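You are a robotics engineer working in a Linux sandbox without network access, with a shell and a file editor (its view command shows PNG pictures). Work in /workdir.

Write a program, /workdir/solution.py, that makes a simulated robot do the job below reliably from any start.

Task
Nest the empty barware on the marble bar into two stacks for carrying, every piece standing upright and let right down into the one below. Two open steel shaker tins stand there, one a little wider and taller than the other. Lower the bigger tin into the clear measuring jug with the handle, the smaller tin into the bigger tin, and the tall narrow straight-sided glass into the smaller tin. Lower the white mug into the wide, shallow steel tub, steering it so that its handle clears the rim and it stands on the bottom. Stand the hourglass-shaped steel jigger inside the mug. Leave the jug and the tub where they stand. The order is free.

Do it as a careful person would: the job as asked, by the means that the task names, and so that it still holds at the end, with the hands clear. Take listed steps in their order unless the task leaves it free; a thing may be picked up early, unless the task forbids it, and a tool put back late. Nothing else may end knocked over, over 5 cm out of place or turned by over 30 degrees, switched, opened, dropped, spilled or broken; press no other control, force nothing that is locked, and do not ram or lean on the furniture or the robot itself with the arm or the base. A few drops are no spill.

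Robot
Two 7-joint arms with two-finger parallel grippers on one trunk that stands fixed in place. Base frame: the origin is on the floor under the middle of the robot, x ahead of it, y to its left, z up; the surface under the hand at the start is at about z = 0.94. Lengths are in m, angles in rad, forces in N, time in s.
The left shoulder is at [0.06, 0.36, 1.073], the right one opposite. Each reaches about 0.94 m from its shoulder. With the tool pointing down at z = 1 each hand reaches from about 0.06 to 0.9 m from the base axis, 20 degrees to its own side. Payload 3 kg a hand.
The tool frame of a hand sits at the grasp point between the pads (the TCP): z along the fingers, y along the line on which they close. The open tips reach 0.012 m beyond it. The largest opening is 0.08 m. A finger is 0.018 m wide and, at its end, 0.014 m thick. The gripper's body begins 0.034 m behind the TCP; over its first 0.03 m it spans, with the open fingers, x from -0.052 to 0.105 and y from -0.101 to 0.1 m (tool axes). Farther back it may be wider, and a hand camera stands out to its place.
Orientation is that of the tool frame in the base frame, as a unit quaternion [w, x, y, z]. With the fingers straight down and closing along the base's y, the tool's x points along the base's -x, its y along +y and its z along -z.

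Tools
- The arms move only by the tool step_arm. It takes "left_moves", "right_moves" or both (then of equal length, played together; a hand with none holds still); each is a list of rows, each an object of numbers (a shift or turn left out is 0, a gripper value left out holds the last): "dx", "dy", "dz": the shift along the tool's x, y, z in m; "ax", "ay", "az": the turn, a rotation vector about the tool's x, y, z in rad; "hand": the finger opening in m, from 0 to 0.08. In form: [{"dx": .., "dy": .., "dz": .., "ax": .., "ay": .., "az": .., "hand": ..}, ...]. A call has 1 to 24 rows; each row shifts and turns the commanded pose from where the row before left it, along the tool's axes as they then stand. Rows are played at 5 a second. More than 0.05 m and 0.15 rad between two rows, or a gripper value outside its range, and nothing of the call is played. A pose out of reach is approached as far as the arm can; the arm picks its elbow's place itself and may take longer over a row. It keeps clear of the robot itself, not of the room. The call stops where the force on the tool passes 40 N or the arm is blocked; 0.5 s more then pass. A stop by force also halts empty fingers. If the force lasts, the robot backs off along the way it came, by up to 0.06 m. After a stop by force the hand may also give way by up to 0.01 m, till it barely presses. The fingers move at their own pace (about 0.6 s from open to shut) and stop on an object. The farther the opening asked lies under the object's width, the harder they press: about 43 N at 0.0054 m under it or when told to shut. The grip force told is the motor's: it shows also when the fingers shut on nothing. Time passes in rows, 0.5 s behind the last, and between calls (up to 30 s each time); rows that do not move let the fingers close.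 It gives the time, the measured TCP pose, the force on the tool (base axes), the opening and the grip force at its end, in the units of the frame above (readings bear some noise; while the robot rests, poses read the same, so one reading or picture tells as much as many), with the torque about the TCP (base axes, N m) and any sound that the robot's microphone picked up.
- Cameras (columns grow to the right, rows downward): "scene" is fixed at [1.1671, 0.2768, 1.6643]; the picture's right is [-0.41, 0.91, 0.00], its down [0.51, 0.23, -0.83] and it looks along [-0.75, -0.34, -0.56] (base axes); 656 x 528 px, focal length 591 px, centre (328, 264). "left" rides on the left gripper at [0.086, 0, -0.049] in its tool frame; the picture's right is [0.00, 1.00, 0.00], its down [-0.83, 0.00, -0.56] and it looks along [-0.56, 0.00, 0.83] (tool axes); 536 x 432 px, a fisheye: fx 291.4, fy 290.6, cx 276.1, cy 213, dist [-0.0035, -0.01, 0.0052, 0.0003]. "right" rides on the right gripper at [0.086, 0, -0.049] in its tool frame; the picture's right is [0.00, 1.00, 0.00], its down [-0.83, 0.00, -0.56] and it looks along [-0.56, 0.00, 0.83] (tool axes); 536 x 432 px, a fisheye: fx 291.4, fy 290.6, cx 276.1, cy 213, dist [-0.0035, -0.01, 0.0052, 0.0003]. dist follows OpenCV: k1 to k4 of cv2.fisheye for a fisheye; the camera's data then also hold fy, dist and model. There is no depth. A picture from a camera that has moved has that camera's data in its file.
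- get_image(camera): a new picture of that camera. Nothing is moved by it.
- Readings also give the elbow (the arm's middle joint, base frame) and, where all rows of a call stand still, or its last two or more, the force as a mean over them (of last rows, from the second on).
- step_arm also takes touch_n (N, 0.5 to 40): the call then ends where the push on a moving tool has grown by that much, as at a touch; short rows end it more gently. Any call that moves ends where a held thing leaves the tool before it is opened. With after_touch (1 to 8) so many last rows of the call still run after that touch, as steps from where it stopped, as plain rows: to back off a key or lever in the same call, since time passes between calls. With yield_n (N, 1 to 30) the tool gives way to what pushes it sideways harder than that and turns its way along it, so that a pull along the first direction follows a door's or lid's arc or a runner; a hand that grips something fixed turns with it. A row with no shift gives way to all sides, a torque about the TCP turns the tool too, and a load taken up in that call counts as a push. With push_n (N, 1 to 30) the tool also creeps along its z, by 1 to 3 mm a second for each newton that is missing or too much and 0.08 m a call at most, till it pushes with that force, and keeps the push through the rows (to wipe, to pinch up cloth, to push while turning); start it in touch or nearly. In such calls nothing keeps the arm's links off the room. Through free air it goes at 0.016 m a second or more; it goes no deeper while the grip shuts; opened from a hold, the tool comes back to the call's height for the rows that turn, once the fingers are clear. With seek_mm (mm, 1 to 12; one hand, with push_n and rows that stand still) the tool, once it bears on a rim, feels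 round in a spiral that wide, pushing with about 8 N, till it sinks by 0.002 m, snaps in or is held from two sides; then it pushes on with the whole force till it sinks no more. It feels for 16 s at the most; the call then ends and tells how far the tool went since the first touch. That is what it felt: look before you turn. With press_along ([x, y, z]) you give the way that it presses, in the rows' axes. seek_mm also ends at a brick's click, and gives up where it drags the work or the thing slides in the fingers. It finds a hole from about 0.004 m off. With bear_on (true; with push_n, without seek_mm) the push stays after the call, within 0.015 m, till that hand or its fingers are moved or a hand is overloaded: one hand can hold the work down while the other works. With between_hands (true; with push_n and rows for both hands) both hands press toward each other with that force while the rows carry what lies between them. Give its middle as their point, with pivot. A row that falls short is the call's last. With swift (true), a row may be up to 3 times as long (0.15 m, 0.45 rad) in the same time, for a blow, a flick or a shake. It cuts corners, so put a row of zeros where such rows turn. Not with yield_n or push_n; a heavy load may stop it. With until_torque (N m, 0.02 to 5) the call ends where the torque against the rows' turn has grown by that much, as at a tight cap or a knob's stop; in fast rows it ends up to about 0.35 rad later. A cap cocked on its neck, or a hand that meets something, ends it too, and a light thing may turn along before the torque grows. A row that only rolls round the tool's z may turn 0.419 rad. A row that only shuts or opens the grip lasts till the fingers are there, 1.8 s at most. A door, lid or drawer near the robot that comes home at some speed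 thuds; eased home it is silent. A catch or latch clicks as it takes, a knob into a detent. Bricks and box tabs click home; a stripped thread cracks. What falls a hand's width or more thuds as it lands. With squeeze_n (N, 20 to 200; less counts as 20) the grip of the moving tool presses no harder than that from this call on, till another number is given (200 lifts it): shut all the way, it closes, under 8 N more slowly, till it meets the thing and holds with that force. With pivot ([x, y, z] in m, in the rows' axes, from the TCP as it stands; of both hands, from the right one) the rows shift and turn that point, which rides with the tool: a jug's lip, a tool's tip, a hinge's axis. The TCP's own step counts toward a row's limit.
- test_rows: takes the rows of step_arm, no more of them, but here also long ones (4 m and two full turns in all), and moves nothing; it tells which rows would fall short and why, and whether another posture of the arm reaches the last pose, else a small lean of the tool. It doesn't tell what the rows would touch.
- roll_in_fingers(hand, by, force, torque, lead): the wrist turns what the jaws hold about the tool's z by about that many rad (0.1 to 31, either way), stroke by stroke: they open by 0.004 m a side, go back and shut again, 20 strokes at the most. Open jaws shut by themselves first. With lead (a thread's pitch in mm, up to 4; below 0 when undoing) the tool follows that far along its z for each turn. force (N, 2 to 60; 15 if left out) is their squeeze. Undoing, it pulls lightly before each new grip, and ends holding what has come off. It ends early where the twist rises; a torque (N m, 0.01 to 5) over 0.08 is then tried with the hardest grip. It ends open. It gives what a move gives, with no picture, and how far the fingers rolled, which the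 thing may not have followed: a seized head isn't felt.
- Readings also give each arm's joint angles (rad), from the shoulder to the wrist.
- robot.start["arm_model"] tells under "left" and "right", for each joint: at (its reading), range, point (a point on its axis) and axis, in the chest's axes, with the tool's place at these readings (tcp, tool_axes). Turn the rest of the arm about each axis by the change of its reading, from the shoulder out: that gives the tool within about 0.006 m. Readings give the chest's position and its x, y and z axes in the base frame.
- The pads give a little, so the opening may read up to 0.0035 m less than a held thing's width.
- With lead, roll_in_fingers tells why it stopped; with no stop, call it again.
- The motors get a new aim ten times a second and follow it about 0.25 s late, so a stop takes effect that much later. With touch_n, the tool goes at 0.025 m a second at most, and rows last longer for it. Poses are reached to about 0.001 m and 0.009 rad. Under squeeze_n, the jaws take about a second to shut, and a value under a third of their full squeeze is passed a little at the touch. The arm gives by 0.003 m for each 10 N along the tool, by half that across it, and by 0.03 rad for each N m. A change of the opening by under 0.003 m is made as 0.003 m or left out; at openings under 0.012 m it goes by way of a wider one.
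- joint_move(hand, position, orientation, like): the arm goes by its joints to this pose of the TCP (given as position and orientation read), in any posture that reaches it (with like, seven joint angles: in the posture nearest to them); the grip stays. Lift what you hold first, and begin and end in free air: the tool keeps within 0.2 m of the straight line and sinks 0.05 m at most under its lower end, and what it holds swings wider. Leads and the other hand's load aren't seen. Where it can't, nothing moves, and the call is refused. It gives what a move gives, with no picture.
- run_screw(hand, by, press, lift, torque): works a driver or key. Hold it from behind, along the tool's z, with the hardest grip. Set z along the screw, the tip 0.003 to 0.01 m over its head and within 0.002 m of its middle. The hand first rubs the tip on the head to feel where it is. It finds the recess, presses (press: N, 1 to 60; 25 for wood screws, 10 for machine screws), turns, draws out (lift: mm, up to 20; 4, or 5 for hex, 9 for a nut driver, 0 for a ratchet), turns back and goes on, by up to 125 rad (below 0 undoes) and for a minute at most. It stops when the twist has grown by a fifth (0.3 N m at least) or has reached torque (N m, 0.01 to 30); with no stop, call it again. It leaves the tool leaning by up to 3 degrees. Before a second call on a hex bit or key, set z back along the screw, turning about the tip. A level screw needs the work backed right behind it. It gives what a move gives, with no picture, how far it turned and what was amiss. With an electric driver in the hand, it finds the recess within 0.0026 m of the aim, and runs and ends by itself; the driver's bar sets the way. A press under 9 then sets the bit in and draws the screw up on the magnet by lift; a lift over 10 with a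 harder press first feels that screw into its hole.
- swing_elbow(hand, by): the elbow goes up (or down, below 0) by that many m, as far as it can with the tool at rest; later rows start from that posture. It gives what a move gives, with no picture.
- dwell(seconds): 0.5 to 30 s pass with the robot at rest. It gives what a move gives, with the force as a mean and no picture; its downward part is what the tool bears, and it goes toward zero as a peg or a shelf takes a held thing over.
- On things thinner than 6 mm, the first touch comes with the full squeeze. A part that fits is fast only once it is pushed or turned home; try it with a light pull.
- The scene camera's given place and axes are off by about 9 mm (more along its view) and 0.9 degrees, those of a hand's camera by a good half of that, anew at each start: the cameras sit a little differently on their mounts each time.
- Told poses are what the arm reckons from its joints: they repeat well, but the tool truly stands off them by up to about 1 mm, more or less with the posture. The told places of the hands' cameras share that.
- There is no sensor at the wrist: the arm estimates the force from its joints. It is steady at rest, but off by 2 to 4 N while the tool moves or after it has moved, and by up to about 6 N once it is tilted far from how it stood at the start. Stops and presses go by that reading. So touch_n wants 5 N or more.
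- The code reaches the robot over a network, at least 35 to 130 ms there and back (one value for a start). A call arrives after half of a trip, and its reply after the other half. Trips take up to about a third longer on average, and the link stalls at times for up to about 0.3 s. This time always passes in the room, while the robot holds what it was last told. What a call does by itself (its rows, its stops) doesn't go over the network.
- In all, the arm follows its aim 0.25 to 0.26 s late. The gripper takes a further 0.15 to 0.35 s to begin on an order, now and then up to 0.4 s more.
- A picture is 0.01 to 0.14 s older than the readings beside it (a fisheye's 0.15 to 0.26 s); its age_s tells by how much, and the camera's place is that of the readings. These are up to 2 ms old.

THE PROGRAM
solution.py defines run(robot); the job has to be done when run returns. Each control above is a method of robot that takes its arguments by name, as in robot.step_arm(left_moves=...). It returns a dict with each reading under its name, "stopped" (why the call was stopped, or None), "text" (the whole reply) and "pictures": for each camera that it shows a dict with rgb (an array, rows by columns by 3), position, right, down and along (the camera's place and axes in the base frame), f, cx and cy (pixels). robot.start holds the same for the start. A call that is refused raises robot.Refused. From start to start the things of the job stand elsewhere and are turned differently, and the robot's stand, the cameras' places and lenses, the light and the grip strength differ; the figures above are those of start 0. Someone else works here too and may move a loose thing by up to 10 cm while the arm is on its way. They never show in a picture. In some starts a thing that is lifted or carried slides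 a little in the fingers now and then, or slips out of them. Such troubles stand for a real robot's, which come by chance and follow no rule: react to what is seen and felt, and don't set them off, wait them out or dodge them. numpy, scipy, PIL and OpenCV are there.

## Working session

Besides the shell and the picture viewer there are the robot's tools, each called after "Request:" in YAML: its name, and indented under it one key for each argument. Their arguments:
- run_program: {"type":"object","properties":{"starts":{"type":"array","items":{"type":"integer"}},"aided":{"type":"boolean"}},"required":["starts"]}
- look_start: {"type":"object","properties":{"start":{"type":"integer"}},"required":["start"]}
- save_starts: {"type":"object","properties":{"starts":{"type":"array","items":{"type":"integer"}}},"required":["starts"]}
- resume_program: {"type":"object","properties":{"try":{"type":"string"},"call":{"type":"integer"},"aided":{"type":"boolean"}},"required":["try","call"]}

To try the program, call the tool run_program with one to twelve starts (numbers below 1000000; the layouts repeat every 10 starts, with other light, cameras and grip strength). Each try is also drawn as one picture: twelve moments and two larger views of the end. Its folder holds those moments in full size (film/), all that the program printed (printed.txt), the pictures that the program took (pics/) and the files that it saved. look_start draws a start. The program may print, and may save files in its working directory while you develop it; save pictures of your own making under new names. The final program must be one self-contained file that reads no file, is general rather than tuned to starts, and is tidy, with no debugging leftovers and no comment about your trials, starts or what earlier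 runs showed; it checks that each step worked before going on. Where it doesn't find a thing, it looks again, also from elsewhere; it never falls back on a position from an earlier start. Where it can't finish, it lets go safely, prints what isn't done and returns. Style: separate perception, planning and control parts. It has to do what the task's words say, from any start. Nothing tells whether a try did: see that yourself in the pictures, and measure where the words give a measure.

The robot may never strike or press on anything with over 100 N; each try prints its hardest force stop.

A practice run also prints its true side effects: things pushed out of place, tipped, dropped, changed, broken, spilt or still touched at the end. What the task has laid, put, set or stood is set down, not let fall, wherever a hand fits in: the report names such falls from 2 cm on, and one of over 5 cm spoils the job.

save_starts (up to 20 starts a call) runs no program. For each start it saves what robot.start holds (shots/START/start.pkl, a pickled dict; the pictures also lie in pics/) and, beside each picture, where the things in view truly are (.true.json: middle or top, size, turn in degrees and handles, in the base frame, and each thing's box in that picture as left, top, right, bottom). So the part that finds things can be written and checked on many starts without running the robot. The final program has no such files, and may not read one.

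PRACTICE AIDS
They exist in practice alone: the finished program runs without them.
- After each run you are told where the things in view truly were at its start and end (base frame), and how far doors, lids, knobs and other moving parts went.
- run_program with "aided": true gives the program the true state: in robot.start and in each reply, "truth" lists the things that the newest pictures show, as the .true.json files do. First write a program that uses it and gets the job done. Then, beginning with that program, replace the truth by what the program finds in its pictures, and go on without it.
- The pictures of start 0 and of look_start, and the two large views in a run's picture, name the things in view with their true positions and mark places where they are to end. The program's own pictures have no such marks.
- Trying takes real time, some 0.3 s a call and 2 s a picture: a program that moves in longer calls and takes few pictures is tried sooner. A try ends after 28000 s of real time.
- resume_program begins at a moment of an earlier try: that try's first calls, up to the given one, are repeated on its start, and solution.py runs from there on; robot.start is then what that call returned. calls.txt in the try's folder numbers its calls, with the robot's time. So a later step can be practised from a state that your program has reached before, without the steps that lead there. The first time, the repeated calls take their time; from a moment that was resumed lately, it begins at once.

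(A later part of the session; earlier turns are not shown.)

```bash
cd /workdir && ls && cat mk.sh && wc -l src/*.py && cat src/a_*.py src/b_*.py
```

```text
dev
mk.sh
old
pics
runs
shots
solution.py
src
start0
v
#!/bin/bash
cd /workdir; cat src/[a-e]_*.py > solution.py; [ "$1" = dev ] && cat dev/wrap.py >> solution.py; python3 -c "import solution"; rm -rf __pycache__
  231 src/a_head.py
  381 src/b_see.py
  346 src/c_plan.py
  108 src/d_move.py
  290 src/e_job.py
 1356 total
"""Nest the barware into two stacks: tins and glass into the jug, mug and jigger into the tub.

The hand cameras survey the bar and are calibrated on its pattern. Each piece is found by its
rim, a ring of known size at a known height. The tins and the mug are too wide for the jaws and
leave no room for a finger outside once nested, so they are held by spreading the fingers in
their mouths; the glass and the jigger are gripped from outside. Each is lowered until it bears.
"""
from collections import Counter
from dataclasses import dataclass, replace
from itertools import chain, combinations, islice, product
from typing import NamedTuple

import cv2
import numpy as np
from scipy.ndimage import distance_transform_edt, gaussian_filter1d
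from scipy.optimize import differential_evolution, least_squares
from scipy.spatial.transform import Rotation

# ---------------------------------------------------------------------------------------------
# The robot and the barware
# ---------------------------------------------------------------------------------------------

BAR_Z = 0.94
HANDS = ("left", "right")
SIDE = {"left": 1.0, "right": -1.0}
OTHER = {"left": "right", "right": "left"}
FULL_OPENING = 0.08
FINGER_TIP = 0.012               # beyond the grasp point
FINGER_ROOT = 0.034              # behind the grasp point


class Cues(NamedTuple):
    """Weights of what makes a rim stand out in a picture."""
    edge: float                  # any contour along it
    line: float                  # a light line; a dark one if below 0
    tint: float = 0.0            # less yellow inside than outside
    shade: float = 0.0           # darker inside than outside


@dataclass(frozen=True)
class Kind:
    """Shape and look of a piece, and how it is held and seated."""
    name: str
    radius: float                # of the rim
    height: float
    handle: float = 0.0          # from the axis to the end of the handle
    spout: float = 0.0           # bulge of the rim opposite the handle
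    cues: Cues = Cues(0.35, 0.35, 0.3)
    nested_cues: Cues = Cues(0.45, 0.55)
    seat: float = 0.0            # height of its foot above the bar once nested
    from_inside: bool = False    # held by spreading the fingers in its mouth
    free_opening: float = 0.0    # opening with which the fingers pass its rim
    held_opening: float = 0.0    # opening at which the fingers stop on it
    grip_depth: float = 0.0      # of the grasp point under the rim
    profile: tuple = ()          # heights and radii of its rings, if the jaws can take it lying

    @property
    def extent(self):
        return max(self.radius + 0.002, self.handle)

    @property
    def hang(self):
        """From the grasp point down to the foot."""
        return self.height - self.grip_depth

    @property
    def end_grip(self):
        """How far from an end it is taken when it lies."""
        return np.clip(self.grip_depth, 0.005, 0.012)


JUG = Kind("measuring jug", 0.059, 0.145, handle=0.102, spout=0.0115, cues=Cues(0.3, 0.5, 0.2))
TUB = Kind("tub", 0.077, 0.072)
BIG_TIN = Kind("bigger tin", 0.0438, 0.113, seat=0.004,
               from_inside=True, free_opening=0.030, held_opening=0.0545, grip_depth=0.001)
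SMALL_TIN = Kind("smaller tin", 0.039, 0.101, seat=0.008,
                 from_inside=True, free_opening=0.022, held_opening=0.0465, grip_depth=0.0)
GLASS = Kind("tall glass", 0.033, 0.150, cues=Cues(0.35, -0.55, 0.15), nested_cues=Cues(0.5, -0.55),
             seat=0.027, free_opening=0.080, held_opening=0.066, grip_depth=0.020,
             profile=((0.0, 0.030), (0.010, 0.030), (0.150, 0.034)))
MUG = Kind("mug", 0.038, 0.095, handle=0.077, seat=0.004,
           from_inside=True, free_opening=0.018, held_opening=0.042, grip_depth=0.002)
JIGGER = Kind("jigger", 0.0225, 0.104, cues=Cues(0.35, 0.2, 0.45), nested_cues=Cues(0.5, 0.0, shade=0.5),
              seat=0.011, free_opening=0.070, held_opening=0.044, grip_depth=0.001,
              profile=((0.0, 0.021), (0.046, 0.009), (0.104, 0.023)))
KINDS = (TUB, JUG, MUG, BIG_TIN, SMALL_TIN, GLASS, JIGGER)
HOLDER = {BIG_TIN: JUG, SMALL_TIN: BIG_TIN, MUG: TUB, JIGGER: MUG, GLASS: SMALL_TIN}
AIM = {**HOLDER, GLASS: BIG_TIN}  # the tins share an axis, and the held glass veils the inner one


@dataclass(frozen=True)
class Piece:
    """Where a piece stands."""
    kind: Kind
    xy: np.ndarray
    nested: bool = False
    turn: float = None           # bearing of its handle

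    @property
    def foot(self):
        return BAR_Z + self.kind.seat * self.nested

    @property
    def top(self):
        return self.foot + self.kind.height

    @property
    def extent(self):
        return self.kind.extent

    @property
    def stack(self):
        """The kind that stands on the bar in its place."""
        kind = self.kind
        while self.nested and kind in HOLDER:
            kind = HOLDER[kind]
        return kind

    @property
    def in_place(self):
        return self.stack not in HOLDER

    def rim_radius(self, angle):
        if self.turn is None:
            return np.full(np.shape(angle), self.kind.radius)
        from_spout = (angle - self.turn) % (2 * np.pi) - np.pi
        return self.kind.radius + self.kind.spout * np.exp(-0.5 * (from_spout / 0.21) ** 2)

    def beyond(self, offsets):
        """How far places, given as complex offsets from its middle, lie outside its rim."""
        return np.abs(offsets) - self.rim_radius(np.angle(offsets))

    def rim(self):
        angles = np.radians(np.arange(0, 360, 6))
        return self.xy + heading(angles) * self.rim_radius(angles)[:, None]

    def body(self):
        """A convex point set that encloses it, less its handle."""
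        return np.vstack([at_height(self.rim(), z) for z in (self.foot, self.top)])

    def crest(self):
        """Points along the rim and along the top of the handle."""
        points = at_height(self.rim(), self.top)
        if self.turn is None:
            return points
        spine = np.outer(np.linspace(self.kind.radius, self.kind.handle, 5), heading(self.turn))
        sides = [self.xy + spine + side * heading(self.turn + np.pi / 2) for side in (-0.01, 0.01)]
        return np.vstack([points, at_height(np.vstack(sides), self.top - 0.008)])


class Fallen(Piece):
    """A piece that lies on its side: xy is its middle, turn the bearing of its mouth."""

    @property
    def top(self):
        return BAR_Z + 2 * self.kind.radius

    @property
    def extent(self):
        return np.hypot(self.kind.height / 2, self.kind.radius)

    def axis(self, heights):
        """Points on its axis, so far from its foot."""
        along = np.multiply.outer(np.subtract(heights, self.kind.height / 2), heading(self.turn))
        return at_height(self.xy + along, BAR_Z + self.kind.radius)

    def surface(self, heights, angles, proud=0.0):
        """Points on its wall or proud of it, so far from its foot and so far round from the top to its left."""
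        heights, angles = np.broadcast_arrays(heights, angles)
        outward = at_height(np.multiply.outer(np.sin(angles), heading(self.turn + np.pi / 2)), np.cos(angles))
        return self.axis(heights) + (np.interp(heights, *zip(*self.kind.profile)) + proud)[..., None] * outward

    def beyond(self, offsets):
        local = offsets * np.exp(-1j * self.turn)
        radius = np.interp(local.real + self.kind.height / 2, *zip(*self.kind.profile))
        return np.maximum(np.abs(local.imag) - radius, np.abs(local.real) - self.kind.height / 2)

    def crest(self):
        return self.surface(np.linspace(0, self.kind.height, 9)[:, None], np.linspace(-1.6, 1.6, 7)).reshape(-1, 3)

    def body(self):
        return self.crest()

    def moved(self, by):
        """The piece shifted in x and y and turned by these three amounts."""
        return replace(self, xy=self.xy + by[:2], turn=self.turn + by[2])

    def upright(self):
        """The piece once it is tipped up over the edge of its foot."""
        return Piece(self.kind, self.axis(-self.kind.radius)[:2])


class Pose(NamedTuple):
    """A pose of the tool: the camera lies behind the heading yaw, the fingers lean toward it."""
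    xy: np.ndarray
    z: float
    yaw: float
    lean: float = 0.0

    @property
    def position(self):
        return at_height(self.xy, self.z)

    @property
    def axes(self):
        return Rotation.from_euler("ZY", [self.yaw, np.pi - self.lean]).as_matrix()

    def at(self, z):
        return self._replace(z=z)


class Setback(Exception):
    """A step did not go as planned."""


def heading(angle):
    return np.stack([np.cos(angle), np.sin(angle)], axis=-1)


def bearing(vector):
    return float(np.arctan2(vector[1], vector[0]))


def distance(a, b):
    return np.linalg.norm(np.asarray(a) - np.asarray(b), axis=-1)


def at_height(xy, z):
    xy = np.asarray(xy, float)
    return np.concatenate([xy, np.broadcast_to(z, xy.shape[:-1])[..., None]], axis=-1)


# ---------------------------------------------------------------------------------------------
# Perception
# ---------------------------------------------------------------------------------------------

LENS_FIELD = 1.02                # rad from the optical axis within which the lens gives a picture
BODY_BELOW = 0.58                # rad under the optical axis from which the gripper fills it
SURVEY_SCORE = 0.37              # least score of the smallest rim in the survey; a longer one needs less
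CLOSE_SCORE = 0.40               # least score of a rim seen from close by
FALLEN_SCORE = 0.62              # least score of a piece that lies on its side
EXPECTED_BONUS = 0.12            # added to the score at the place where a rim is expected


@dataclass(frozen=True)
class Grid:
    """A level raster in the base frame: rows run along x, columns along y."""
    origin: np.ndarray
    shape: tuple
    step: float

    @classmethod
    def around(cls, centre, span, step):
        half = np.ceil(np.broadcast_to(span, 2) / step).astype(int)
        return cls(np.asarray(centre) - half * step, tuple(2 * half + 1), step)

    @classmethod
    def over_bar(cls, step):
        return cls.around((0.57, 0.0), (0.48, 0.70), step)

    def xy(self, index=None):
        if index is None:
            index = np.moveaxis(np.indices(self.shape), 0, -1)
        return self.origin + np.asarray(index) * self.step

    def index(self, xy):
        cells = np.rint((np.asarray(xy) - self.origin) / self.step).astype(int)
        return np.clip(cells, 0, np.array(self.shape) - 1)


@dataclass(frozen=True)
class View:
    """A picture from a hand's fisheye camera, with the camera's pose."""
    hand: str
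    rgb: np.ndarray
    clear: np.ndarray            # 1 where neither the gripper nor its load hides the room
    position: np.ndarray
    axes: np.ndarray             # columns: right, down, along
    focal: np.ndarray
    centre: np.ndarray
    distortion: np.ndarray

    @classmethod
    def of(cls, hand, picture):
        rgb = np.asarray(picture["rgb"], np.float32)
        axes = np.column_stack([picture["right"], picture["down"], picture["along"]])
        focal = np.array([picture["f"], picture["fy"]])
        centre = np.array([picture["cx"], picture["cy"]]) - 0.5
        clear = np.zeros(rgb.shape[:2], np.uint8)
        cv2.circle(clear, np.rint(centre).astype(int), int(LENS_FIELD * focal[0]), 1, -1)
        clear[int(centre[1] + BODY_BELOW * focal[1]):] = 0
        return cls(hand, rgb, clear, np.asarray(picture["position"], float),
                   Rotation.from_matrix(axes).as_matrix(), focal, centre, np.asarray(picture["dist"]))

    def remounted(self, error):
        """The same view, with the mount's error (shift and turn, in camera axes) taken in."""
        return replace(self, position=self.position + self.axes @ error[:3],
                       axes=self.axes @ Rotation.from_rotvec(error[3:]).as_matrix())

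    def without(self, *bodies):
        """The same view, with the outlines of these convex point sets marked as hidden."""
        hidden = np.zeros_like(self.clear)
        for points in bodies:
            cv2.fillConvexPoly(hidden, cv2.convexHull(self.project(points).astype(np.int32)), 1)
        return replace(self, clear=self.clear & (1 - cv2.dilate(hidden, np.ones((5, 5), np.uint8))))

    def project(self, points):
        local = (points - self.position) @ self.axes
        across = np.maximum(np.hypot(local[..., 0], local[..., 1]), 1e-9)
        angle = np.arctan2(across, local[..., 2])
        bent = angle * np.polyval([*self.distortion[::-1], 1.0], angle ** 2)
        return self.centre + self.focal * local[..., :2] * (bent / across)[..., None]

    def sample(self, points):
        """The colours at a 2-D array of points, and which of the points are in sight."""
        pixels = self.project(points).astype(np.float32)
        colours = cv2.remap(self.rgb, pixels, None, cv2.INTER_CUBIC, borderMode=cv2.BORDER_REPLICATE)
        return np.maximum(colours, 0.0), cv2.remap(self.clear, pixels, None, cv2.INTER_NEAREST)

    def steepness(self, points):
        """Cosine of the angle between the vertical and the lines of sight to these points."""
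        return (self.position[2] - points[..., 2]) / distance(points, self.position)

    def cast(self, rays, z):
        """Where rays, given in camera axes, meet the level plane at z."""
        rays = rays @ self.axes.T
        return self.position[:2] + rays[:, :2] * ((z - self.position[2]) / rays[:, 2:])


def finger_bodies(pose, opening):
    """Convex point sets that enclose the fingers."""
    tip = np.array(list(product((-0.011, 0.011), (-0.001, 0.016), (-0.008, 0.014))))
    root = np.vstack([tip[::2], list(product((-0.013, 0.013), (0.0, 0.030), (-0.036, -0.018)))])
    return [pose.position + ((part + [0.0, opening / 2, 0.0]) * [1.0, side, 1.0]) @ pose.axes.T
            for part in (tip, root) for side in (-1, 1)]


def unveiled(views, pieces):
    """The views less what these pieces hide in them."""
    return [view.without(*(piece.body() for piece in pieces)) for view in views]


def blur(image, sigma):
    return cv2.GaussianBlur(image, (0, 0), sigma)


def marble_features(view):
    """Marks in the bar's pattern: their rough places, their rays and their descriptors."""
    grid = Grid.around(view.position[:2], 0.36, 0.0012)
    colours, seen = view.sample(at_height(grid.xy(), BAR_Z))
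    shade = np.log(colours.mean(axis=2) + 10.0)
    pattern = np.clip(128 + 170 * (shade - blur(shade, 12)), 0, 255).astype(np.uint8)
    keys, descriptors = cv2.SIFT_create(1500).detectAndCompute(
        pattern, cv2.erode(seen, np.ones((15, 15), np.uint8)))
    xy = grid.xy(np.reshape([key.pt[::-1] for key in keys], (-1, 2)))
    return xy, (at_height(xy, BAR_Z) - view.position) @ view.axes, descriptors


def match_marble(views):
    """For each pair of overlapping views, the rays that meet the same marks on the bar."""
    features = [marble_features(view) for view in views]
    matcher, pairs = cv2.BFMatcher(), []
    for i, j in combinations(range(len(views)), 2):
        (xy_i, rays_i, marks_i), (xy_j, rays_j, marks_j) = features[i], features[j]
        if distance(views[i].position, views[j].position) > 0.36 or min(len(xy_i), len(xy_j)) < 20:
            continue
        found = [(best.queryIdx, best.trainIdx) for best, second in matcher.knnMatch(marks_i, marks_j, k=2)
                 if best.distance < 0.75 * second.distance]
        a, b = np.array(found, int).reshape(-1, 2).T
        near = np.flatnonzero(distance(xy_i[a], xy_j[b]) < 0.06)
        if len(near) >= 12:
            near = near[::1 + len(near) // 80]
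            pairs.append((i, j, rays_i[a[near]], rays_j[b[near]]))
    return pairs


def calibrate(views):
    """The mounting error of each hand's camera that makes all views agree on the bar's pattern."""
    pairs = match_marble(views)
    spread = np.tile([0.005] * 3 + [0.01] * 3, 2)

    def misfit(errors):
        fixed = [view.remounted(errors.reshape(2, 6)[HANDS.index(view.hand)]) for view in views]
        gaps = [fixed[i].cast(a, BAR_Z) - fixed[j].cast(b, BAR_Z) for i, j, a, b in pairs]
        return np.concatenate([*(1000 * gap.ravel() for gap in gaps), 0.3 * errors / spread])

    errors = np.zeros(12)
    for loss, scale in (("soft_l1", 2.0), ("cauchy", 0.7)):
        errors = least_squares(misfit, errors, loss=loss, f_scale=scale, x_scale=spread).x
    return dict(zip(HANDS, errors.reshape(2, 6)))


def slope(image):
    """The gradient as a complex field."""
    return (cv2.Sobel(image, -1, 0, 1) + 1j * cv2.Sobel(image, -1, 1, 0)) / 8


def soft_unit(field, power, floor):
    """The field scaled so that faint contours count about as much as strong ones."""
    return field / np.sqrt(power + floor ** 2)


def rim_evidence(colours, cues, sigma):
    """Three complex fields: contours and lines (by twice their normal's angle), and steps."""
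    logs = np.log(colours + 8.0)
    shade = blur(logs.mean(axis=2), sigma)
    lighter = slope(shade)
    yellower = slope(blur(logs @ np.float32([0.5, 0.5, -1.0]), 1.3 * sigma))
    power = np.abs(lighter) ** 2
    edge = lighter ** 2 / (0.7 * blur(power, 2.0) + 0.3 * power + 0.01 ** 2)

    xx, yy, xy = (cv2.Sobel(shade, -1, *order, scale=0.25) for order in ((0, 2), (2, 0), (1, 1)))
    ridge = yy - xx - 2j * xy
    ridge_power = np.abs(ridge) ** 2
    line = soft_unit(ridge, (blur(ridge_power, 3.0) + ridge_power) / 2, 0.005) * (cues.line * (xx + yy) < 0)

    step = (cues.tint * soft_unit(yellower, np.abs(yellower) ** 2, 0.012)
            + cues.shade * soft_unit(lighter, power, 0.04))
    return np.stack([cues.edge * edge, cues.line * line, step])


def correlate(field, kernel):
    """At each cell, the real inner product of a complex kernel with the field around it."""
    return sum(cv2.filter2D(part(field).astype(np.float32), -1, part(kernel).astype(np.float32),
                            borderType=cv2.BORDER_CONSTANT) for part in (np.real, np.imag))


class Plane:
    """What several views show in a level plane; each counts the more, the steeper it looks down."""

    def __init__(self, views, grid, z, cues, flattest):
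        self.grid = grid
        self.evidence = np.zeros((3, *grid.shape), np.complex64)
        self.weight = np.zeros(grid.shape, np.float32)
        points = at_height(grid.xy(), z)
        for view in views:
            span = 2.2 * (view.position[2] - z)
            low, high = grid.index(view.position[:2] - span), grid.index(view.position[:2] + span) + 1
            part = np.s_[low[0]:high[0], low[1]:high[1]]
            colours, seen = view.sample(points[part])
            weight = cv2.erode(seen, np.ones((7, 7), np.uint8)) * np.clip(
                (view.steepness(points[part]) - flattest) / 0.3, 0.0, 1.0).astype(np.float32)
            self.evidence[(..., *part)] += weight * rim_evidence(colours, cues, max(0.001 / grid.step, 0.66))
            self.weight[part] += weight

    @classmethod
    def of_rim(cls, views, piece, grid):
        return cls(views, grid, piece.top, piece.kind.nested_cues if piece.nested else piece.kind.cues, 0.42)

    def scores(self, piece, doubt=0.15, width=0.0006):
        """How well this piece's outline fits with its middle at each cell; less where little is seen."""
        beyond = piece.beyond(Grid.around((0, 0), piece.extent + 0.005, self.grid.step).xy() @ [1, 1j])
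        normal = np.exp(1j * np.angle(slope(beyond)))

        def band(sigma, outward=0.0):
            weights = np.exp(-0.5 * ((beyond - outward) / sigma) ** 2)
            return weights / weights.sum()

        wide = band(width + 0.0006)
        kernels = wide * normal ** 2, band(width) * normal ** 2, band(width, 0.0012) * normal
        return sum(map(correlate, self.evidence, kernels)) / (correlate(self.weight, wide) + doubt)

    def best(self, scores, bias):
        """The highest biased score and its place, finer than the grid."""
        biased = (scores + bias)[1:-1, 1:-1]
        i, j = np.add(np.unravel_index(biased.argmax(), biased.shape), 1)
        shift = [np.clip((after - before) / max(4 * at - 2 * (before + after), 1e-6), -1.0, 1.0)
                 for before, at, after in (scores[i - 1:i + 2, j], scores[i, j - 1:j + 2])]
        return float(biased.max()), self.grid.xy(np.add((i, j), shift))

    def taken(self, piece, pieces):
        """Cells where this piece cannot stand, as another stack stands there."""
        xy = self.grid.xy()
        return sum(distance(xy, other.xy) < 0.8 * (piece.kind.radius + other.kind.radius)
                   for other in pieces.values() if other.stack is not piece.stack)


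def handle_bearing(views, piece):
    """The way that a handle points: opposite the spout, or where a pale bar joins the body."""
    turns = np.radians(np.arange(0, 360, 4))
    if piece.kind.spout:
        plane = Plane.of_rim(views, piece, Grid.around(piece.xy, piece.extent, 0.001))
        middle = distance(plane.grid.xy(), piece.xy) < 0.003
        return turns[np.argmax([plane.scores(replace(piece, turn=turn))[middle].max() for turn in turns])]
    radii = np.linspace(piece.kind.radius + 0.010, piece.kind.handle - 0.010, 8)
    points = at_height(piece.xy + heading(turns)[:, None] * radii[:, None], piece.top - 0.018)
    paleness, count = np.zeros(len(turns)), np.ones(len(turns))
    for view in unveiled(views, [piece]):
        colours, seen = view.sample(points)
        seen = (seen > 0) & (view.steepness(points) > 0.65)
        if seen.any():
            pale = np.log(colours.min(axis=2) + 8.0)
            paleness += (seen * np.clip(pale - np.median(pale[seen]), -1.0, 1.5)).sum(axis=1)
            count += seen.sum(axis=1)
    narrow, wide = (gaussian_filter1d(paleness / count, sigma, mode="wrap") for sigma in (1.0, 4.0))
    return turns[np.argmax(narrow - 0.8 * wide)]


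def with_handle(views, piece):
    """The piece with the bearing of its handle, if it has one."""
    return replace(piece, turn=handle_bearing(views, piece)) if piece.kind.handle else piece


def find_on_bar(views, kind, pieces):
    """The piece of this kind that stands anywhere on the bar, clear of the others; or None."""
    piece = Piece(kind, np.zeros(2))
    plane = Plane.of_rim(views, piece, Grid.over_bar(0.0015))
    score, xy = plane.best(plane.scores(piece, doubt=0.5), -plane.taken(piece, pieces))
    return Piece(kind, xy) if score >= SURVEY_SCORE * np.sqrt(JIGGER.radius / kind.radius) else None


def find_near(views, piece, pieces, span, expected=0.0):
    """The piece within span of where it is thought to be, favouring the expected span; or None."""
    plane = Plane.of_rim(views, piece, Grid.around(piece.xy, span + piece.extent + 0.005, 0.001))
    away = distance(plane.grid.xy(), piece.xy)
    bias = EXPECTED_BONUS * (away < expected) - (away > span) - plane.taken(piece, pieces)
    score, xy = plane.best(plane.scores(piece), bias)
    return replace(piece, xy=xy) if score >= CLOSE_SCORE else None


def find_nested(views, kind, pieces):
    """The piece of this kind that stands in its holder; or None."""
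    holder = pieces.get(HOLDER.get(kind))
    if holder is None or not holder.in_place:
        return None
    return find_near(views, Piece(kind, holder.xy, nested=True), pieces, span=0.03)


def contrast(view, inner, outer):
    """How clearly pairs of points differ, and how clearly the outer ones are the yellower."""
    (a, seen_a), (b, seen_b) = view.sample(inner), view.sample(outer)
    step = (np.log(b + 8.0) - np.log(a + 8.0)) * (seen_a & seen_b)[..., None]
    return np.tanh(np.linalg.norm(step, axis=-1) / 0.4).mean(), np.tanh(step @ [0.5, 0.5, -1.0] / 0.1).mean()


def lying_fit(view, piece, half=0.0012):
    """How well a view shows this fallen piece: its flanks, its rings and a plain wall between them."""
    eye = view.position - piece.axis(0.0)
    aside = eye[:2] @ heading(piece.turn + np.pi / 2)
    facing, in_sight = np.arctan2(aside, eye[2]), np.arccos(piece.kind.radius / np.hypot(aside, eye[2]))
    flanks, front = facing + in_sight * np.array([-1.0, 1.0]), facing + np.linspace(-1.1, 1.1, 20)
    rings, wall = np.array(piece.kind.profile)[:, :1], np.linspace(0.004, piece.kind.height - 0.004, 25)[:, None]
    on_rings, on_wall = (contrast(view, piece.surface(heights - half, front), piece.surface(heights + half, front))[0]
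                         for heights in (rings, wall))
    return on_rings - on_wall + np.mean(contrast(view, *(piece.surface(wall, flanks, off) for off in (-half, half))))


def fit_fallen(views, rough, *rivals):
    """The best fit of a fallen piece near one of these guesses; or None."""
    middle = rough.axis(rough.kind.height / 2)
    views = sorted(views, key=lambda view: -view.sample(rough.crest()[None])[1].mean() ** 3
                   * view.steepness(middle) / distance(view.position, middle))[:4]
    views = [replace(view, rgb=blur(view.rgb, 0.9)) for view in views]

    def fit(guess):
        best = differential_evolution(lambda by: -np.mean([lying_fit(view, guess.moved(by)) for view in views]),
                                      np.outer((0.014, 0.014, 0.2), (-1, 1)), popsize=10, maxiter=25, seed=0,
                                      polish=False)
        return -best.fun, guess.moved(best.x)

    score, piece = max(map(fit, (rough, *rivals)), key=lambda found: found[0])
    return piece if score >= FALLEN_SCORE else None


def find_fallen(views, kind, pieces):
    """The piece of this kind that lies on its side anywhere on the bar, clear of the others; or None."""
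    if not kind.profile:
        return None
    views = unveiled(views, pieces.values())
    plane = Plane(views, Grid.over_bar(0.002), BAR_Z + kind.radius, Cues(0.4, 0.0, 0.6), 0.68)
    guesses = [Fallen(kind, np.zeros(2), turn=turn) for turn in np.radians(np.arange(0, 180, 6))]
    bias = -plane.taken(guesses[0], pieces)
    (_, xy), guess = max(((plane.best(plane.scores(guess, 0.3, 0.002), bias), guess) for guess in guesses),
                         key=lambda found: found[0][0])
    return fit_fallen(views, guess.moved((*xy, 0.0)), guess.moved((*xy, np.pi)))


def take_stock(views, nested):
    """All pieces that the views show; those thought nested are looked for there first."""
    pieces = {}
    for kind in KINDS:
        first, second = (find_nested, find_on_bar) if kind in nested else (find_on_bar, find_nested)
        piece = first(views, kind, pieces) or second(views, kind, pieces) or find_fallen(views, kind, pieces)
        if piece:
            pieces[kind] = with_handle(views, piece)
    return pieces


class BareBar:
    """How far each place lies from the bar's edge and from things that are not of the job."""

    def __init__(self, views, pieces):
        self.grid = Grid.over_bar(0.004)
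        points = at_height(self.grid.xy(), BAR_Z)
        layers = []
        for view in unveiled(views, pieces):
            colours, seen = view.sample(points)
            hidden = (seen == 0) | (view.steepness(points) < 0.5)
            layers.append(np.ma.array(colours, mask=np.repeat(hidden[..., None], 3, axis=2)))
        logs = np.log(blur(np.ma.median(np.ma.stack(layers), axis=0).filled(0.0), 2.5) + 8.0)
        hue = logs - logs.mean(axis=2, keepdims=True)
        middle = distance(points[..., :2], points[..., :2].mean(axis=(0, 1))) < 0.25
        foreign = distance(hue, np.median(hue[middle], axis=0)) > 0.16
        for piece in pieces:
            foreign &= distance(points[..., :2], piece.xy) > piece.extent + 0.025
        foreign = cv2.morphologyEx(foreign.astype(np.uint8), cv2.MORPH_OPEN, np.ones((9, 9), np.uint8))
        self.clearance = distance_transform_edt(foreign == 0) * self.grid.step
        self.far_edge = points[foreign.mean(axis=1) < 0.7, 0, 0].max(initial=0.0)

    def room(self, xy):
        return self.clearance[tuple(self.grid.index(xy).T)]
```

```bash
cd /workdir && cat src/c_*.py src/d_*.py
```

```text
# ---------------------------------------------------------------------------------------------
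# Planning
# ---------------------------------------------------------------------------------------------

# Boxes in the tool's axes, each by two opposite corners.
PALM = ((-0.034, -0.102, -0.3), (0.034, 0.102, -FINGER_ROOT))
CAMERA = ((-0.052, -0.035, -0.3), (0.110, 0.035, -FINGER_ROOT))
OPEN_FINGERS = ((-0.009, -0.056, -FINGER_ROOT), (0.009, 0.056, FINGER_TIP))

LEANS = np.radians([0, 10, -10, 18, -18, 26])
WRIST_RANGE = np.radians([-199, 112])                # of the left hand; mirrored for the right
WRIST_TURNS = np.radians(np.arange(-165, 106, 15))
LEAST_GAP = 0.010                # between the hand and a piece beside it
GOOD_GAP = 0.030
LEAST_HEADROOM = 0.020           # between what travels and a piece under it
GOOD_HEADROOM = 0.035
CRAMPED = 0.215                  # from the shoulder to the wrist, where the elbow is folded shut
HOVER = 0.035                    # of the grasp point over a piece, before it is taken
TRAVEL_Z = BAR_Z + 0.27
MIDDLE = np.array([0.50, 0.0])   # of the part of the bar that both hands reach
BACK_ROW = 0.14                  # depth of the strip along the bar's far edge where the bottles stand
WRIST_RADIUS = 0.07
PARKED = {hand: Pose(np.array([0.30, 0.62 * side]), BAR_Z + 0.36, 0.8 * side) for hand, side in SIDE.items()}

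SLANTS = np.radians([42, 30, 20, 0])                 # of the hand, out beyond the end of a fallen piece
SWINGS = np.radians(np.arange(-150, 151, 30))        # by which a fallen piece may be turned
SHARES = np.linspace(0.0, 1.0, 13)
NUDGE_LEANS = np.radians([0, 27, -45])
NUDGE_Z = BAR_Z + 0.031
MOST_PLANS = 30


class Grip(NamedTuple):
    """A hand on a piece, as both stand when it is taken."""
    hand: str
    pose: Pose
    piece: Piece

    @property
    def manner(self):
        return self.piece.kind, self.hand, self.pose.lean

    def landing(self, pose, nested):
        """The piece as it stands when it is let go at this pose."""
        turn = None if self.piece.turn is None else self.piece.turn + pose.yaw - self.pose.yaw
        return Piece(self.piece.kind, pose.xy, nested, turn)


class Handling(NamedTuple):
    """A hand across a fallen piece, to slide it over the bar or else to tip it onto its foot."""
    piece: Fallen
    hand: str
    height: float                # of the grasp point from the foot
    yaw: float                   # from the bearing of the mouth, in whole half turns
    slant: float                 # of the hand's body toward the mouth
    slide: np.ndarray = None     # in x, in y and round the vertical

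    @property
    def outcome(self):
        return self.piece.upright() if self.slide is None else self.piece.moved(self.slide)

    @property
    def path(self):
        return [self.pose(share) for share in SHARES]

    def pose(self, share):
        """The hand when this share of its way is done."""
        if self.slide is None:
            piece, tilt = self.piece, share * np.pi / 2
        else:
            piece, tilt = self.piece.moved(share * self.slide), 0.0
        pose = Pose(piece.xy, BAR_Z, piece.turn + self.yaw, (tilt - self.slant) * np.cos(self.yaw))
        lever = complex(self.height + 0.003 * np.sin(tilt), piece.kind.radius) * np.exp(1j * tilt)
        grasp = at_height(piece.axis(lever.real)[:2], BAR_Z + lever.imag) - 0.005 * pose.axes[:, 2]
        return pose._replace(xy=grasp[:2], z=grasp[2])


class Nudge(NamedTuple):
    """A push on a fallen piece with the shut fingers."""
    piece: Fallen
    hand: str
    start: Pose
    slide: np.ndarray

    @property
    def outcome(self):
        return self.piece.moved(self.slide)

    @property
    def path(self):
        return [self.start._replace(xy=self.start.xy + share * self.slide[:2]) for share in SHARES[::3]]


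class Reach:
    """How far an arm stretches."""

    def __init__(self, model, chest):
        shoulder, elbow, wrist = np.array(model["point"])[[0, 3, 5]]
        self.shoulder = shoulder + chest
        self.length = distance(shoulder, elbow) + distance(elbow, wrist) - 0.011
        self.wrist_back = abs((wrist - model["tcp"]) @ model["axis"][6])
        self.wrist_aside = np.linalg.norm(np.cross(wrist - model["tcp"], model["axis"][6]))

    def facing(self, xy):
        return bearing(xy - self.shoulder[:2])

    def wrist(self, pose, rises=0.0):
        """Where the wrist is with the tool at this pose or so far above it."""
        along = pose.axes[:, 2]
        behind = pose.position + np.multiply.outer(rises, (0, 0, 1)) - self.wrist_back * along
        inward = np.cross(along, np.cross(self.shoulder - behind, along))
        return behind + self.wrist_aside * inward / np.linalg.norm(inward, axis=-1, keepdims=True)

    def stretch(self, pose, rises=0.0):
        return distance(self.wrist(pose, rises), self.shoulder)

    def ceiling(self, pose):
        """The greatest height at which the tool can stand thus; 0 if it is out of reach."""
        heights = np.arange(BAR_Z, BAR_Z + 0.5, 0.002)
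        return heights[self.stretch(pose, heights - pose.z) < self.length].max(initial=0.0)


def between(start, goal, stride, twist=0.14):
    """Poses in even steps after start, up to goal."""
    turn = np.hypot(goal.yaw - start.yaw, goal.lean - start.lean)
    count = 1 + int(max(distance(start.position, goal.position) / stride, turn / twist))
    return [Pose(*(a + (b - a) * step / count for a, b in zip(start, goal))) for step in range(1, count + 1)]


def crests(pieces):
    return np.vstack([np.empty((0, 3)), *(piece.crest() for piece in pieces)])


def gap(pose, boxes, points):
    """The least distance between these parts of the hand and these points."""
    local = (points - pose.position) @ pose.axes
    return min(distance(local, np.clip(local, *box)).min(initial=1.0) for box in boxes)


def corners(pose, boxes):
    return pose.position + np.array([corner for box in boxes for corner in product(*zip(*box))]) @ pose.axes.T


def slides_clear(piece, slide, walls):
    """Whether a fallen piece, moved by so much, keeps off these walls or at least comes no nearer."""
    track = [piece.moved(share * slide) for share in SHARES]
    gaps = [lying.beyond((walls[:, :2] - lying.xy) @ [1, 1j]).min() for lying in track]
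    return min(gaps) > min(gaps[0] - 0.004, LEAST_GAP)


def cheapest_first(options):
    """Of pairs of a cost and a choice, those with a finite cost in its order."""
    return sorted((option for option in options if np.isfinite(option[0])), key=lambda option: option[0])


def survey_stations(reaches, offset):
    """Poses for both hands at once, from which their cameras see the whole bar several times over."""
    shifts = [0.16, 0.0, -0.16]
    for x, height, lean in ((0.65, 0.31, 0.0), (0.54, 0.34, -0.2), (0.38, 0.34, -0.45)):
        for shift in shifts:
            places = {hand: np.array([x - abs(offset), 0.24 * SIDE[hand] + shift + offset]) for hand in HANDS}
            yield {hand: Pose(xy, BAR_Z + height, reaches[hand].facing(xy), lean) for hand, xy in places.items()}
        shifts.reverse()


class Planner:
    """Chooses grips, places and routes among the pieces as they are known to stand."""

    def __init__(self, reaches, pieces, bar):
        self.reaches, self.pieces, self.bar = reaches, pieces, bar

    def besides(self, kind):
        return [piece for piece in self.pieces.values() if piece.kind is not kind]

    def around(self, piece):
        """The other pieces of its stack."""
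        return [other for other in self.besides(piece.kind) if other.stack is piece.stack]

    def route(self, hand, start, goal, load=None):
        """A way up, across and down; None where the arm cannot lift high enough for it."""
        hang, extent, stride = (load.hang, load.extent, 0.024) if load else (FINGER_TIP, 0.06, 0.04)
        others = self.besides(load)
        cruise = max([TRAVEL_Z] + [other.top + hang + GOOD_HEADROOM for other in others])
        first = start.at(max(start.z, cruise))
        path = [pose.at(min(pose.z, self.reaches[hand].ceiling(pose)))
                for pose in (first, *between(first, goal.at(max(goal.z, cruise)), stride))]
        path[0] = start.at(max(start.z, path[0].z))
        for pose, other in product(path, others):
            passes_low = pose.z - hang < other.top + LEAST_HEADROOM
            if passes_low and distance(other.crest()[:, :2], pose.xy).min() < extent + GOOD_GAP:
                return None
        return path + [goal] if min(pose.z for pose in path) - hang > BAR_Z + GOOD_HEADROOM else None

    def hover(self, hand, pose, piece):
        """The pose over a piece from which it is taken; higher where a lean lowers the camera."""
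        return pose.at(min(piece.top + HOVER + 0.12 * max(pose.lean, 0.0), self.reaches[hand].ceiling(pose)))

    def awkwardness(self, hand, pose, piece):
        """The cost of holding a piece thus where it stands; infinite if the hand cannot be there."""
        reach = self.reaches[hand]
        parts = (PALM, CAMERA) if piece.kind.from_inside else (PALM, CAMERA, OPEN_FINGERS)
        clearance = gap(pose, parts, crests(p for p in self.besides(piece.kind) if p.stack is not piece.stack))
        rise = reach.ceiling(pose) - pose.z
        if clearance < LEAST_GAP or rise < 0.06:
            return np.inf
        front = pose.position + np.array([(PALM[0][0], y, -FINGER_ROOT) for y in (-0.1, 0.0, 0.1)]) @ pose.axes.T
        return (abs(pose.yaw - reach.facing(pose.xy)) + 5 * abs(pose.lean) + distance(pose.xy, reach.shoulder[:2])
                + 60 * max(GOOD_GAP - clearance, 0) + 20 * max(GOOD_GAP - self.bar.room(front[:, :2]).min(), 0)
                + 10 * max(0.15 - rise, 0) + 150 * max(CRAMPED - reach.stretch(pose), 0))

    def stances(self, hand, xy, z, lean):
        """The poses at this place through the wrist's range."""
        yaws = self.reaches[hand].facing(xy) + SIDE[hand] * WRIST_TURNS
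        return [Pose(xy, z, yaw, lean) for yaw in yaws if abs(yaw) < 2.9]

    def grips(self, kind):
        """Grips on a piece, best first; last those with which it cannot be brought to its holder."""
        piece, options = self.pieces[kind], []
        for hand, lean in product(HANDS, LEANS):
            grips = cheapest_first((self.awkwardness(hand, pose, piece), Grip(hand, pose, piece))
                                   for pose in self.stances(hand, piece.xy, piece.top - kind.grip_depth, lean))
            if grips:
                best = grips[0][1]
                onward = next((cost for cost, pose in self.seats(best) if self.route(hand, best.pose, pose, kind)), 20)
                options += [(cost + onward, grip) for cost, grip in grips]
        return [grip for _, grip in cheapest_first(options)]

    def seats(self, grip):
        """Costs and poses, best first, at which the held piece stands in its holder, handle and all."""
        kind, options = grip.piece.kind, []
        aim = self.pieces.get(AIM[kind])
        for pose in self.stances(grip.hand, aim.xy, grip.pose.z + kind.seat, grip.pose.lean) if aim else ():
            if kind.handle:
                shift = (kind.handle - kind.radius) / 2 * heading(grip.landing(pose, True).turn)
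                pose = pose._replace(xy=aim.xy - shift)
            landed = grip.landing(pose, True)
            if self.floor(pose, landed):
                options.append((self.awkwardness(grip.hand, pose, landed), pose))
        return cheapest_first(options)

    def floor(self, pose, landed):
        """How low the hand may feel for a seat, short of the holder's rim; None if that bars it."""
        heights = pose.z + np.arange(-0.005, 0.007, 0.001)
        rims = crests(self.around(landed))
        return next((z for z in heights if gap(pose.at(z), (PALM, CAMERA), rims) > 0.0015), None)

    def free_spots(self, grip):
        """Poses, best first, at which the held piece stands on the bare bar in reach of both hands."""
        kind = grip.piece.kind
        spots = Grid.around(MIDDLE, (0.16, 0.24), 0.02).xy().reshape(-1, 2)
        room = np.min([self.bar.room(spots)] + [distance(spots, other.xy) - other.extent
                                                for other in self.besides(kind)], axis=0) - kind.extent
        merit = np.where(room > LEAST_GAP, np.minimum(room, 0.10) - 0.15 * distance(spots, MIDDLE), -np.inf)
        while np.isfinite(merit.max()):
            spot = spots[merit.argmax()]
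            merit[distance(spots, spot) < 0.08] = -np.inf
            options = cheapest_first((self.awkwardness(grip.hand, pose, grip.landing(pose, False)), pose)
                                     for pose in self.stances(grip.hand, spot, grip.pose.z, grip.pose.lean))
            yield from (pose for _, pose in options[:1])

    def walls(self, kind):
        """Points on the walls of all other pieces."""
        return np.vstack(crests(self.besides(kind)) - np.outer((0.0, 0.03, 0.06, 0.09), (0, 0, 1))[:, None])

    def fits(self, hand, pose, walls, least_gap):
        """Whether the hand can lean low over the bar thus, clear of these walls and of the bottles."""
        reach = self.reaches[hand]
        wrist, body = reach.wrist(pose), corners(pose, (PALM, CAMERA))
        return (WRIST_RANGE[0] < SIDE[hand] * (pose.yaw - reach.facing(pose.xy)) < WRIST_RANGE[1]
                and CRAMPED < distance(wrist, reach.shoulder) < reach.length
                and min(wrist[2] - WRIST_RADIUS, *body[:, 2]) > BAR_Z + LEAST_GAP
                and body[:, 0].max() < self.bar.far_edge - BACK_ROW
                and distance(walls, wrist).min() > WRIST_RADIUS + GOOD_GAP + least_gap
                and gap(pose, (PALM, CAMERA, OPEN_FINGERS), walls) > least_gap)

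    def handlings(self, piece, places, walls):
        """The ways to take hold of a fallen piece at these heights and slants."""
        options = (Handling(piece, hand, height, np.pi * half_turns, slant)
                   for (height, slant), hand, half_turns in product(places, HANDS, range(-4, 3)))
        return [option for option in options if self.fits(option.hand, option.pose(0.0), walls, LEAST_GAP)]

    def tip_ups(self, piece, walls):
        """The ways to take a fallen piece by its mouth end and stand it up where it lies."""
        if self.bar.room(piece.upright().xy) > 2 * piece.kind.radius:
            for option in self.handlings(piece, product([piece.kind.height - piece.kind.end_grip], SLANTS), walls):
                if all(self.fits(option.hand, option.pose(share), walls, GOOD_GAP) for share in SHARES[::-2]):
                    yield option

    def holds(self, piece, walls):
        """The ways to take hold of a fallen piece: about its middle, or at either end."""
        height, end = piece.kind.height, piece.kind.end_grip
        return self.handlings(piece, [(0.44 * height, 0.0), *product([end], -SLANTS[::-1]),
                                      *product([height - end], SLANTS[::-1])], walls)

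    def slides(self, piece, walls):
        """Pairs of a slide to where there is room and a tip-up there, the handiest first."""
        holds = self.holds(piece, walls)
        shifts = Grid.around((0, 0), 0.25, 0.05).xy().reshape(-1, 2)
        slides = cheapest_first((0.5 * np.hypot(*shift) + 0.05 * abs(swing) + distance(piece.xy + shift, MIDDLE),
                                 np.append(shift, swing)) for shift, swing in product(shifts, SWINGS))
        for _, slide in slides:
            if holds and slides_clear(piece, slide, walls):
                for tip_up, hold in product(islice(self.tip_ups(piece.moved(slide), walls), 1), holds):
                    option = hold._replace(slide=slide)
                    if all(self.fits(option.hand, option.pose(share), walls, LEAST_GAP) for share in SHARES):
                        yield option, tip_up

    def nudges(self, piece, walls):
        """The ways to push a fallen piece, on a flank or an end, to where the jaws have room."""
        height = piece.kind.height
        touches = [(piece.surface(at, side, 0.018)[:2], -side)
                   for at, side in product((0.44 * height, 0.01, height - 0.01), (-np.pi / 2, np.pi / 2))]
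        touches += [(piece.axis(-0.02)[:2], 0.0), (piece.axis(height + 0.02)[:2], np.pi)]
        for length, (xy, way) in product((0.06, 0.10, 0.14), touches):
            slide = np.append(length * heading(piece.turn + way), 0.0)
            if (slides_clear(piece, slide, walls) and self.bar.room(piece.moved(slide).xy) > piece.extent
                    and all(self.holds(piece.moved(share * slide), walls) for share in (0.8, 1.0))):
                for hand, lean in product(HANDS, NUDGE_LEANS):
                    options = (Nudge(piece, hand, pose, slide) for pose in self.stances(hand, xy, NUDGE_Z, lean))
                    yield from islice((option for option in options
                                       if all(self.fits(hand, pose, walls, LEAST_GAP / 2) for pose in option.path)), 2)

    def rightings(self, piece):
        """Lists of steps that stand a fallen piece up; last, those that only make room for it."""
        walls = self.walls(piece.kind)
        return chain(zip(self.tip_ups(piece, walls)), islice(self.slides(piece, walls), MOST_PLANS),
                     zip(islice(self.nudges(piece, walls), MOST_PLANS)))

    def in_the_way(self, kind):
        """The kind of the nearest loose piece that the hand may meet over this one; or None."""
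        near = cheapest_first((distance(other.xy, self.pieces[kind].xy), other.kind)
                              for other in self.besides(kind) if not (other.in_place or isinstance(other, Fallen)))
        return next((other for apart, other in near if apart < 0.15), None)

    def nearer_hand(self, xy):
        return min(HANDS, key=lambda hand: distance(xy, self.reaches[hand].shoulder[:2]))

    def lookouts(self, hand, xy):
        """Two poses side by side from which the camera sees this place and what is around it."""
        reach = self.reaches[hand]
        yaw = reach.facing(xy)
        out = np.clip(distance(xy, reach.shoulder[:2]) - 0.06, 0.22, 0.75)
        middle, lean = reach.shoulder[:2] + out * heading(yaw), 3.5 * max(out - 0.66, 0.0)
        return [Pose(middle + side * heading(yaw + np.pi / 2), TRAVEL_Z, yaw, lean) for side in (-0.07, 0.07)]


# ---------------------------------------------------------------------------------------------
# Control
# ---------------------------------------------------------------------------------------------

ROW_KEYS = ("dx", "dy", "dz", "ax", "ay", "az")
MOST_ROWS = 24
BRISK, STEADY, FEELING = 0.045, 0.025, 0.008         # m per row
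TOUCH = 7.0                      # N


class Arms:
    """Moves the hands and keeps the newest readings."""

    def __init__(self, robot):
        self.robot, self.readings = robot, dict(robot.start)
        self.reaches = {hand: Reach(robot.start["arm_model"][hand], robot.start["chest position"]) for hand in HANDS}

    def call(self, control, **arguments):
        try:
            reply = control(**arguments)
        except self.robot.Refused as refusal:
            raise Setback(f"the robot refused a call: {refusal}") from refusal
        self.readings.update(reply)
        return reply

    def frame(self, hand):
        axes = Rotation.from_quat(np.roll(self.readings[f"{hand}_orientation"], -1)).as_matrix()
        return np.array(self.readings[f"{hand}_position"]), axes

    def pose(self, hand):
        position, axes = self.frame(hand)
        mid_turn = self.reaches[hand].facing(position[:2]) - SIDE[hand] * np.pi / 4
        yaw = np.unwrap([mid_turn, bearing((axes[1, 1], -axes[0, 1]))])[1]
        return Pose(position[:2], position[2], yaw, bearing((-axes[2, 2], axes[:2, 2] @ heading(yaw))))

    def opening(self, hand):
        return self.readings[f"{hand}_width"]

    def holds(self, hand, kind):
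        return abs(self.opening(hand) - kind.held_opening) < 0.006

    def rows(self, hand, poses):
        """One row to each of these poses in turn, from where the hand is."""
        frames = [self.frame(hand)] + [(pose.position, pose.axes) for pose in poses]
        steps = [(*(axes.T @ (target - position)), *Rotation.from_matrix(axes.T @ turned).as_rotvec())
                 for (position, axes), (target, turned) in zip(frames, frames[1:])]
        return [dict(zip(ROW_KEYS, map(float, step))) for step in steps]

    def strides(self, hand, path, stride):
        legs = zip([self.pose(hand), *path], path)
        return self.rows(hand, [pose for start, goal in legs for pose in between(start, goal, stride)])

    def can_follow(self, hand, path):
        """Whether the arm reaches all along the path."""
        marks = path[:-2:1 + len(path) // 20] + path[-2:]
        reply = self.call(self.robot.test_rows, **{f"{hand}_moves": self.rows(hand, marks)})
        return "every row is in reach" in reply["text"]

    def play(self, rows, **options):
        """Play the rows of one hand or of both; gives the reason if they were stopped."""
        count = max(map(len, rows.values()))
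        padded = {f"{hand}_moves": own + [{}] * (count - len(own)) for hand, own in rows.items()}
        for first in range(0, count, MOST_ROWS):
            part = {name: own[first:first + MOST_ROWS] for name, own in padded.items()}
            stopped = self.call(self.robot.step_arm, **part, **options)["stopped"]
            if stopped:
                return stopped
        return None

    def follow(self, paths, stride=BRISK):
        """Take one hand or both along their paths through free air."""
        for _ in range(2):
            stopped = self.play({hand: self.strides(hand, path, stride) for hand, path in paths.items()})
            if stopped:
                raise Setback(stopped)
            paths = {hand: path[-1:] for hand, path in paths.items()
                     if distance(self.frame(hand)[0], path[-1].position) > 0.005}
            if not paths:
                return
        raise Setback("the arm fell short")

    def untangle(self, hand, pose):
        """Go to the pose by the joints, in a posture like the one at the start."""
        orientation = np.roll(Rotation.from_matrix(pose.axes).as_quat(), 1)
        self.call(self.robot.joint_move, hand=hand, position=pose.position.tolist(), orientation=orientation.tolist(),
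                  like=list(self.robot.start[f"{hand}_joint angles"]))

    def feel(self, hand, pose):
        """Go slowly to the pose; True if a touch stopped the hand."""
        return bool(self.play({hand: self.strides(hand, [pose], FEELING)}, touch_n=TOUCH))

    def lower(self, hand, pose):
        """Go straight down to the pose or till the hand bears on something; gives the height reached."""
        self.follow({hand: [pose.at(self.pose(hand).z)]}, FEELING)
        for _ in range(2):
            if self.feel(hand, pose) or self.pose(hand).z < pose.z + 0.003:
                break
        return self.pose(hand).z

    def set_fingers(self, hand, opening):
        self.play({hand: [{"hand": opening}] + [{}] * 4})

    def pictures(self, hands):
        """A picture from each of these hands, once they have come to rest."""
        self.call(self.robot.dwell, seconds=0.5)
        return [self.call(self.robot.get_image, camera=hand)["pictures"][hand] for hand in hands]
```

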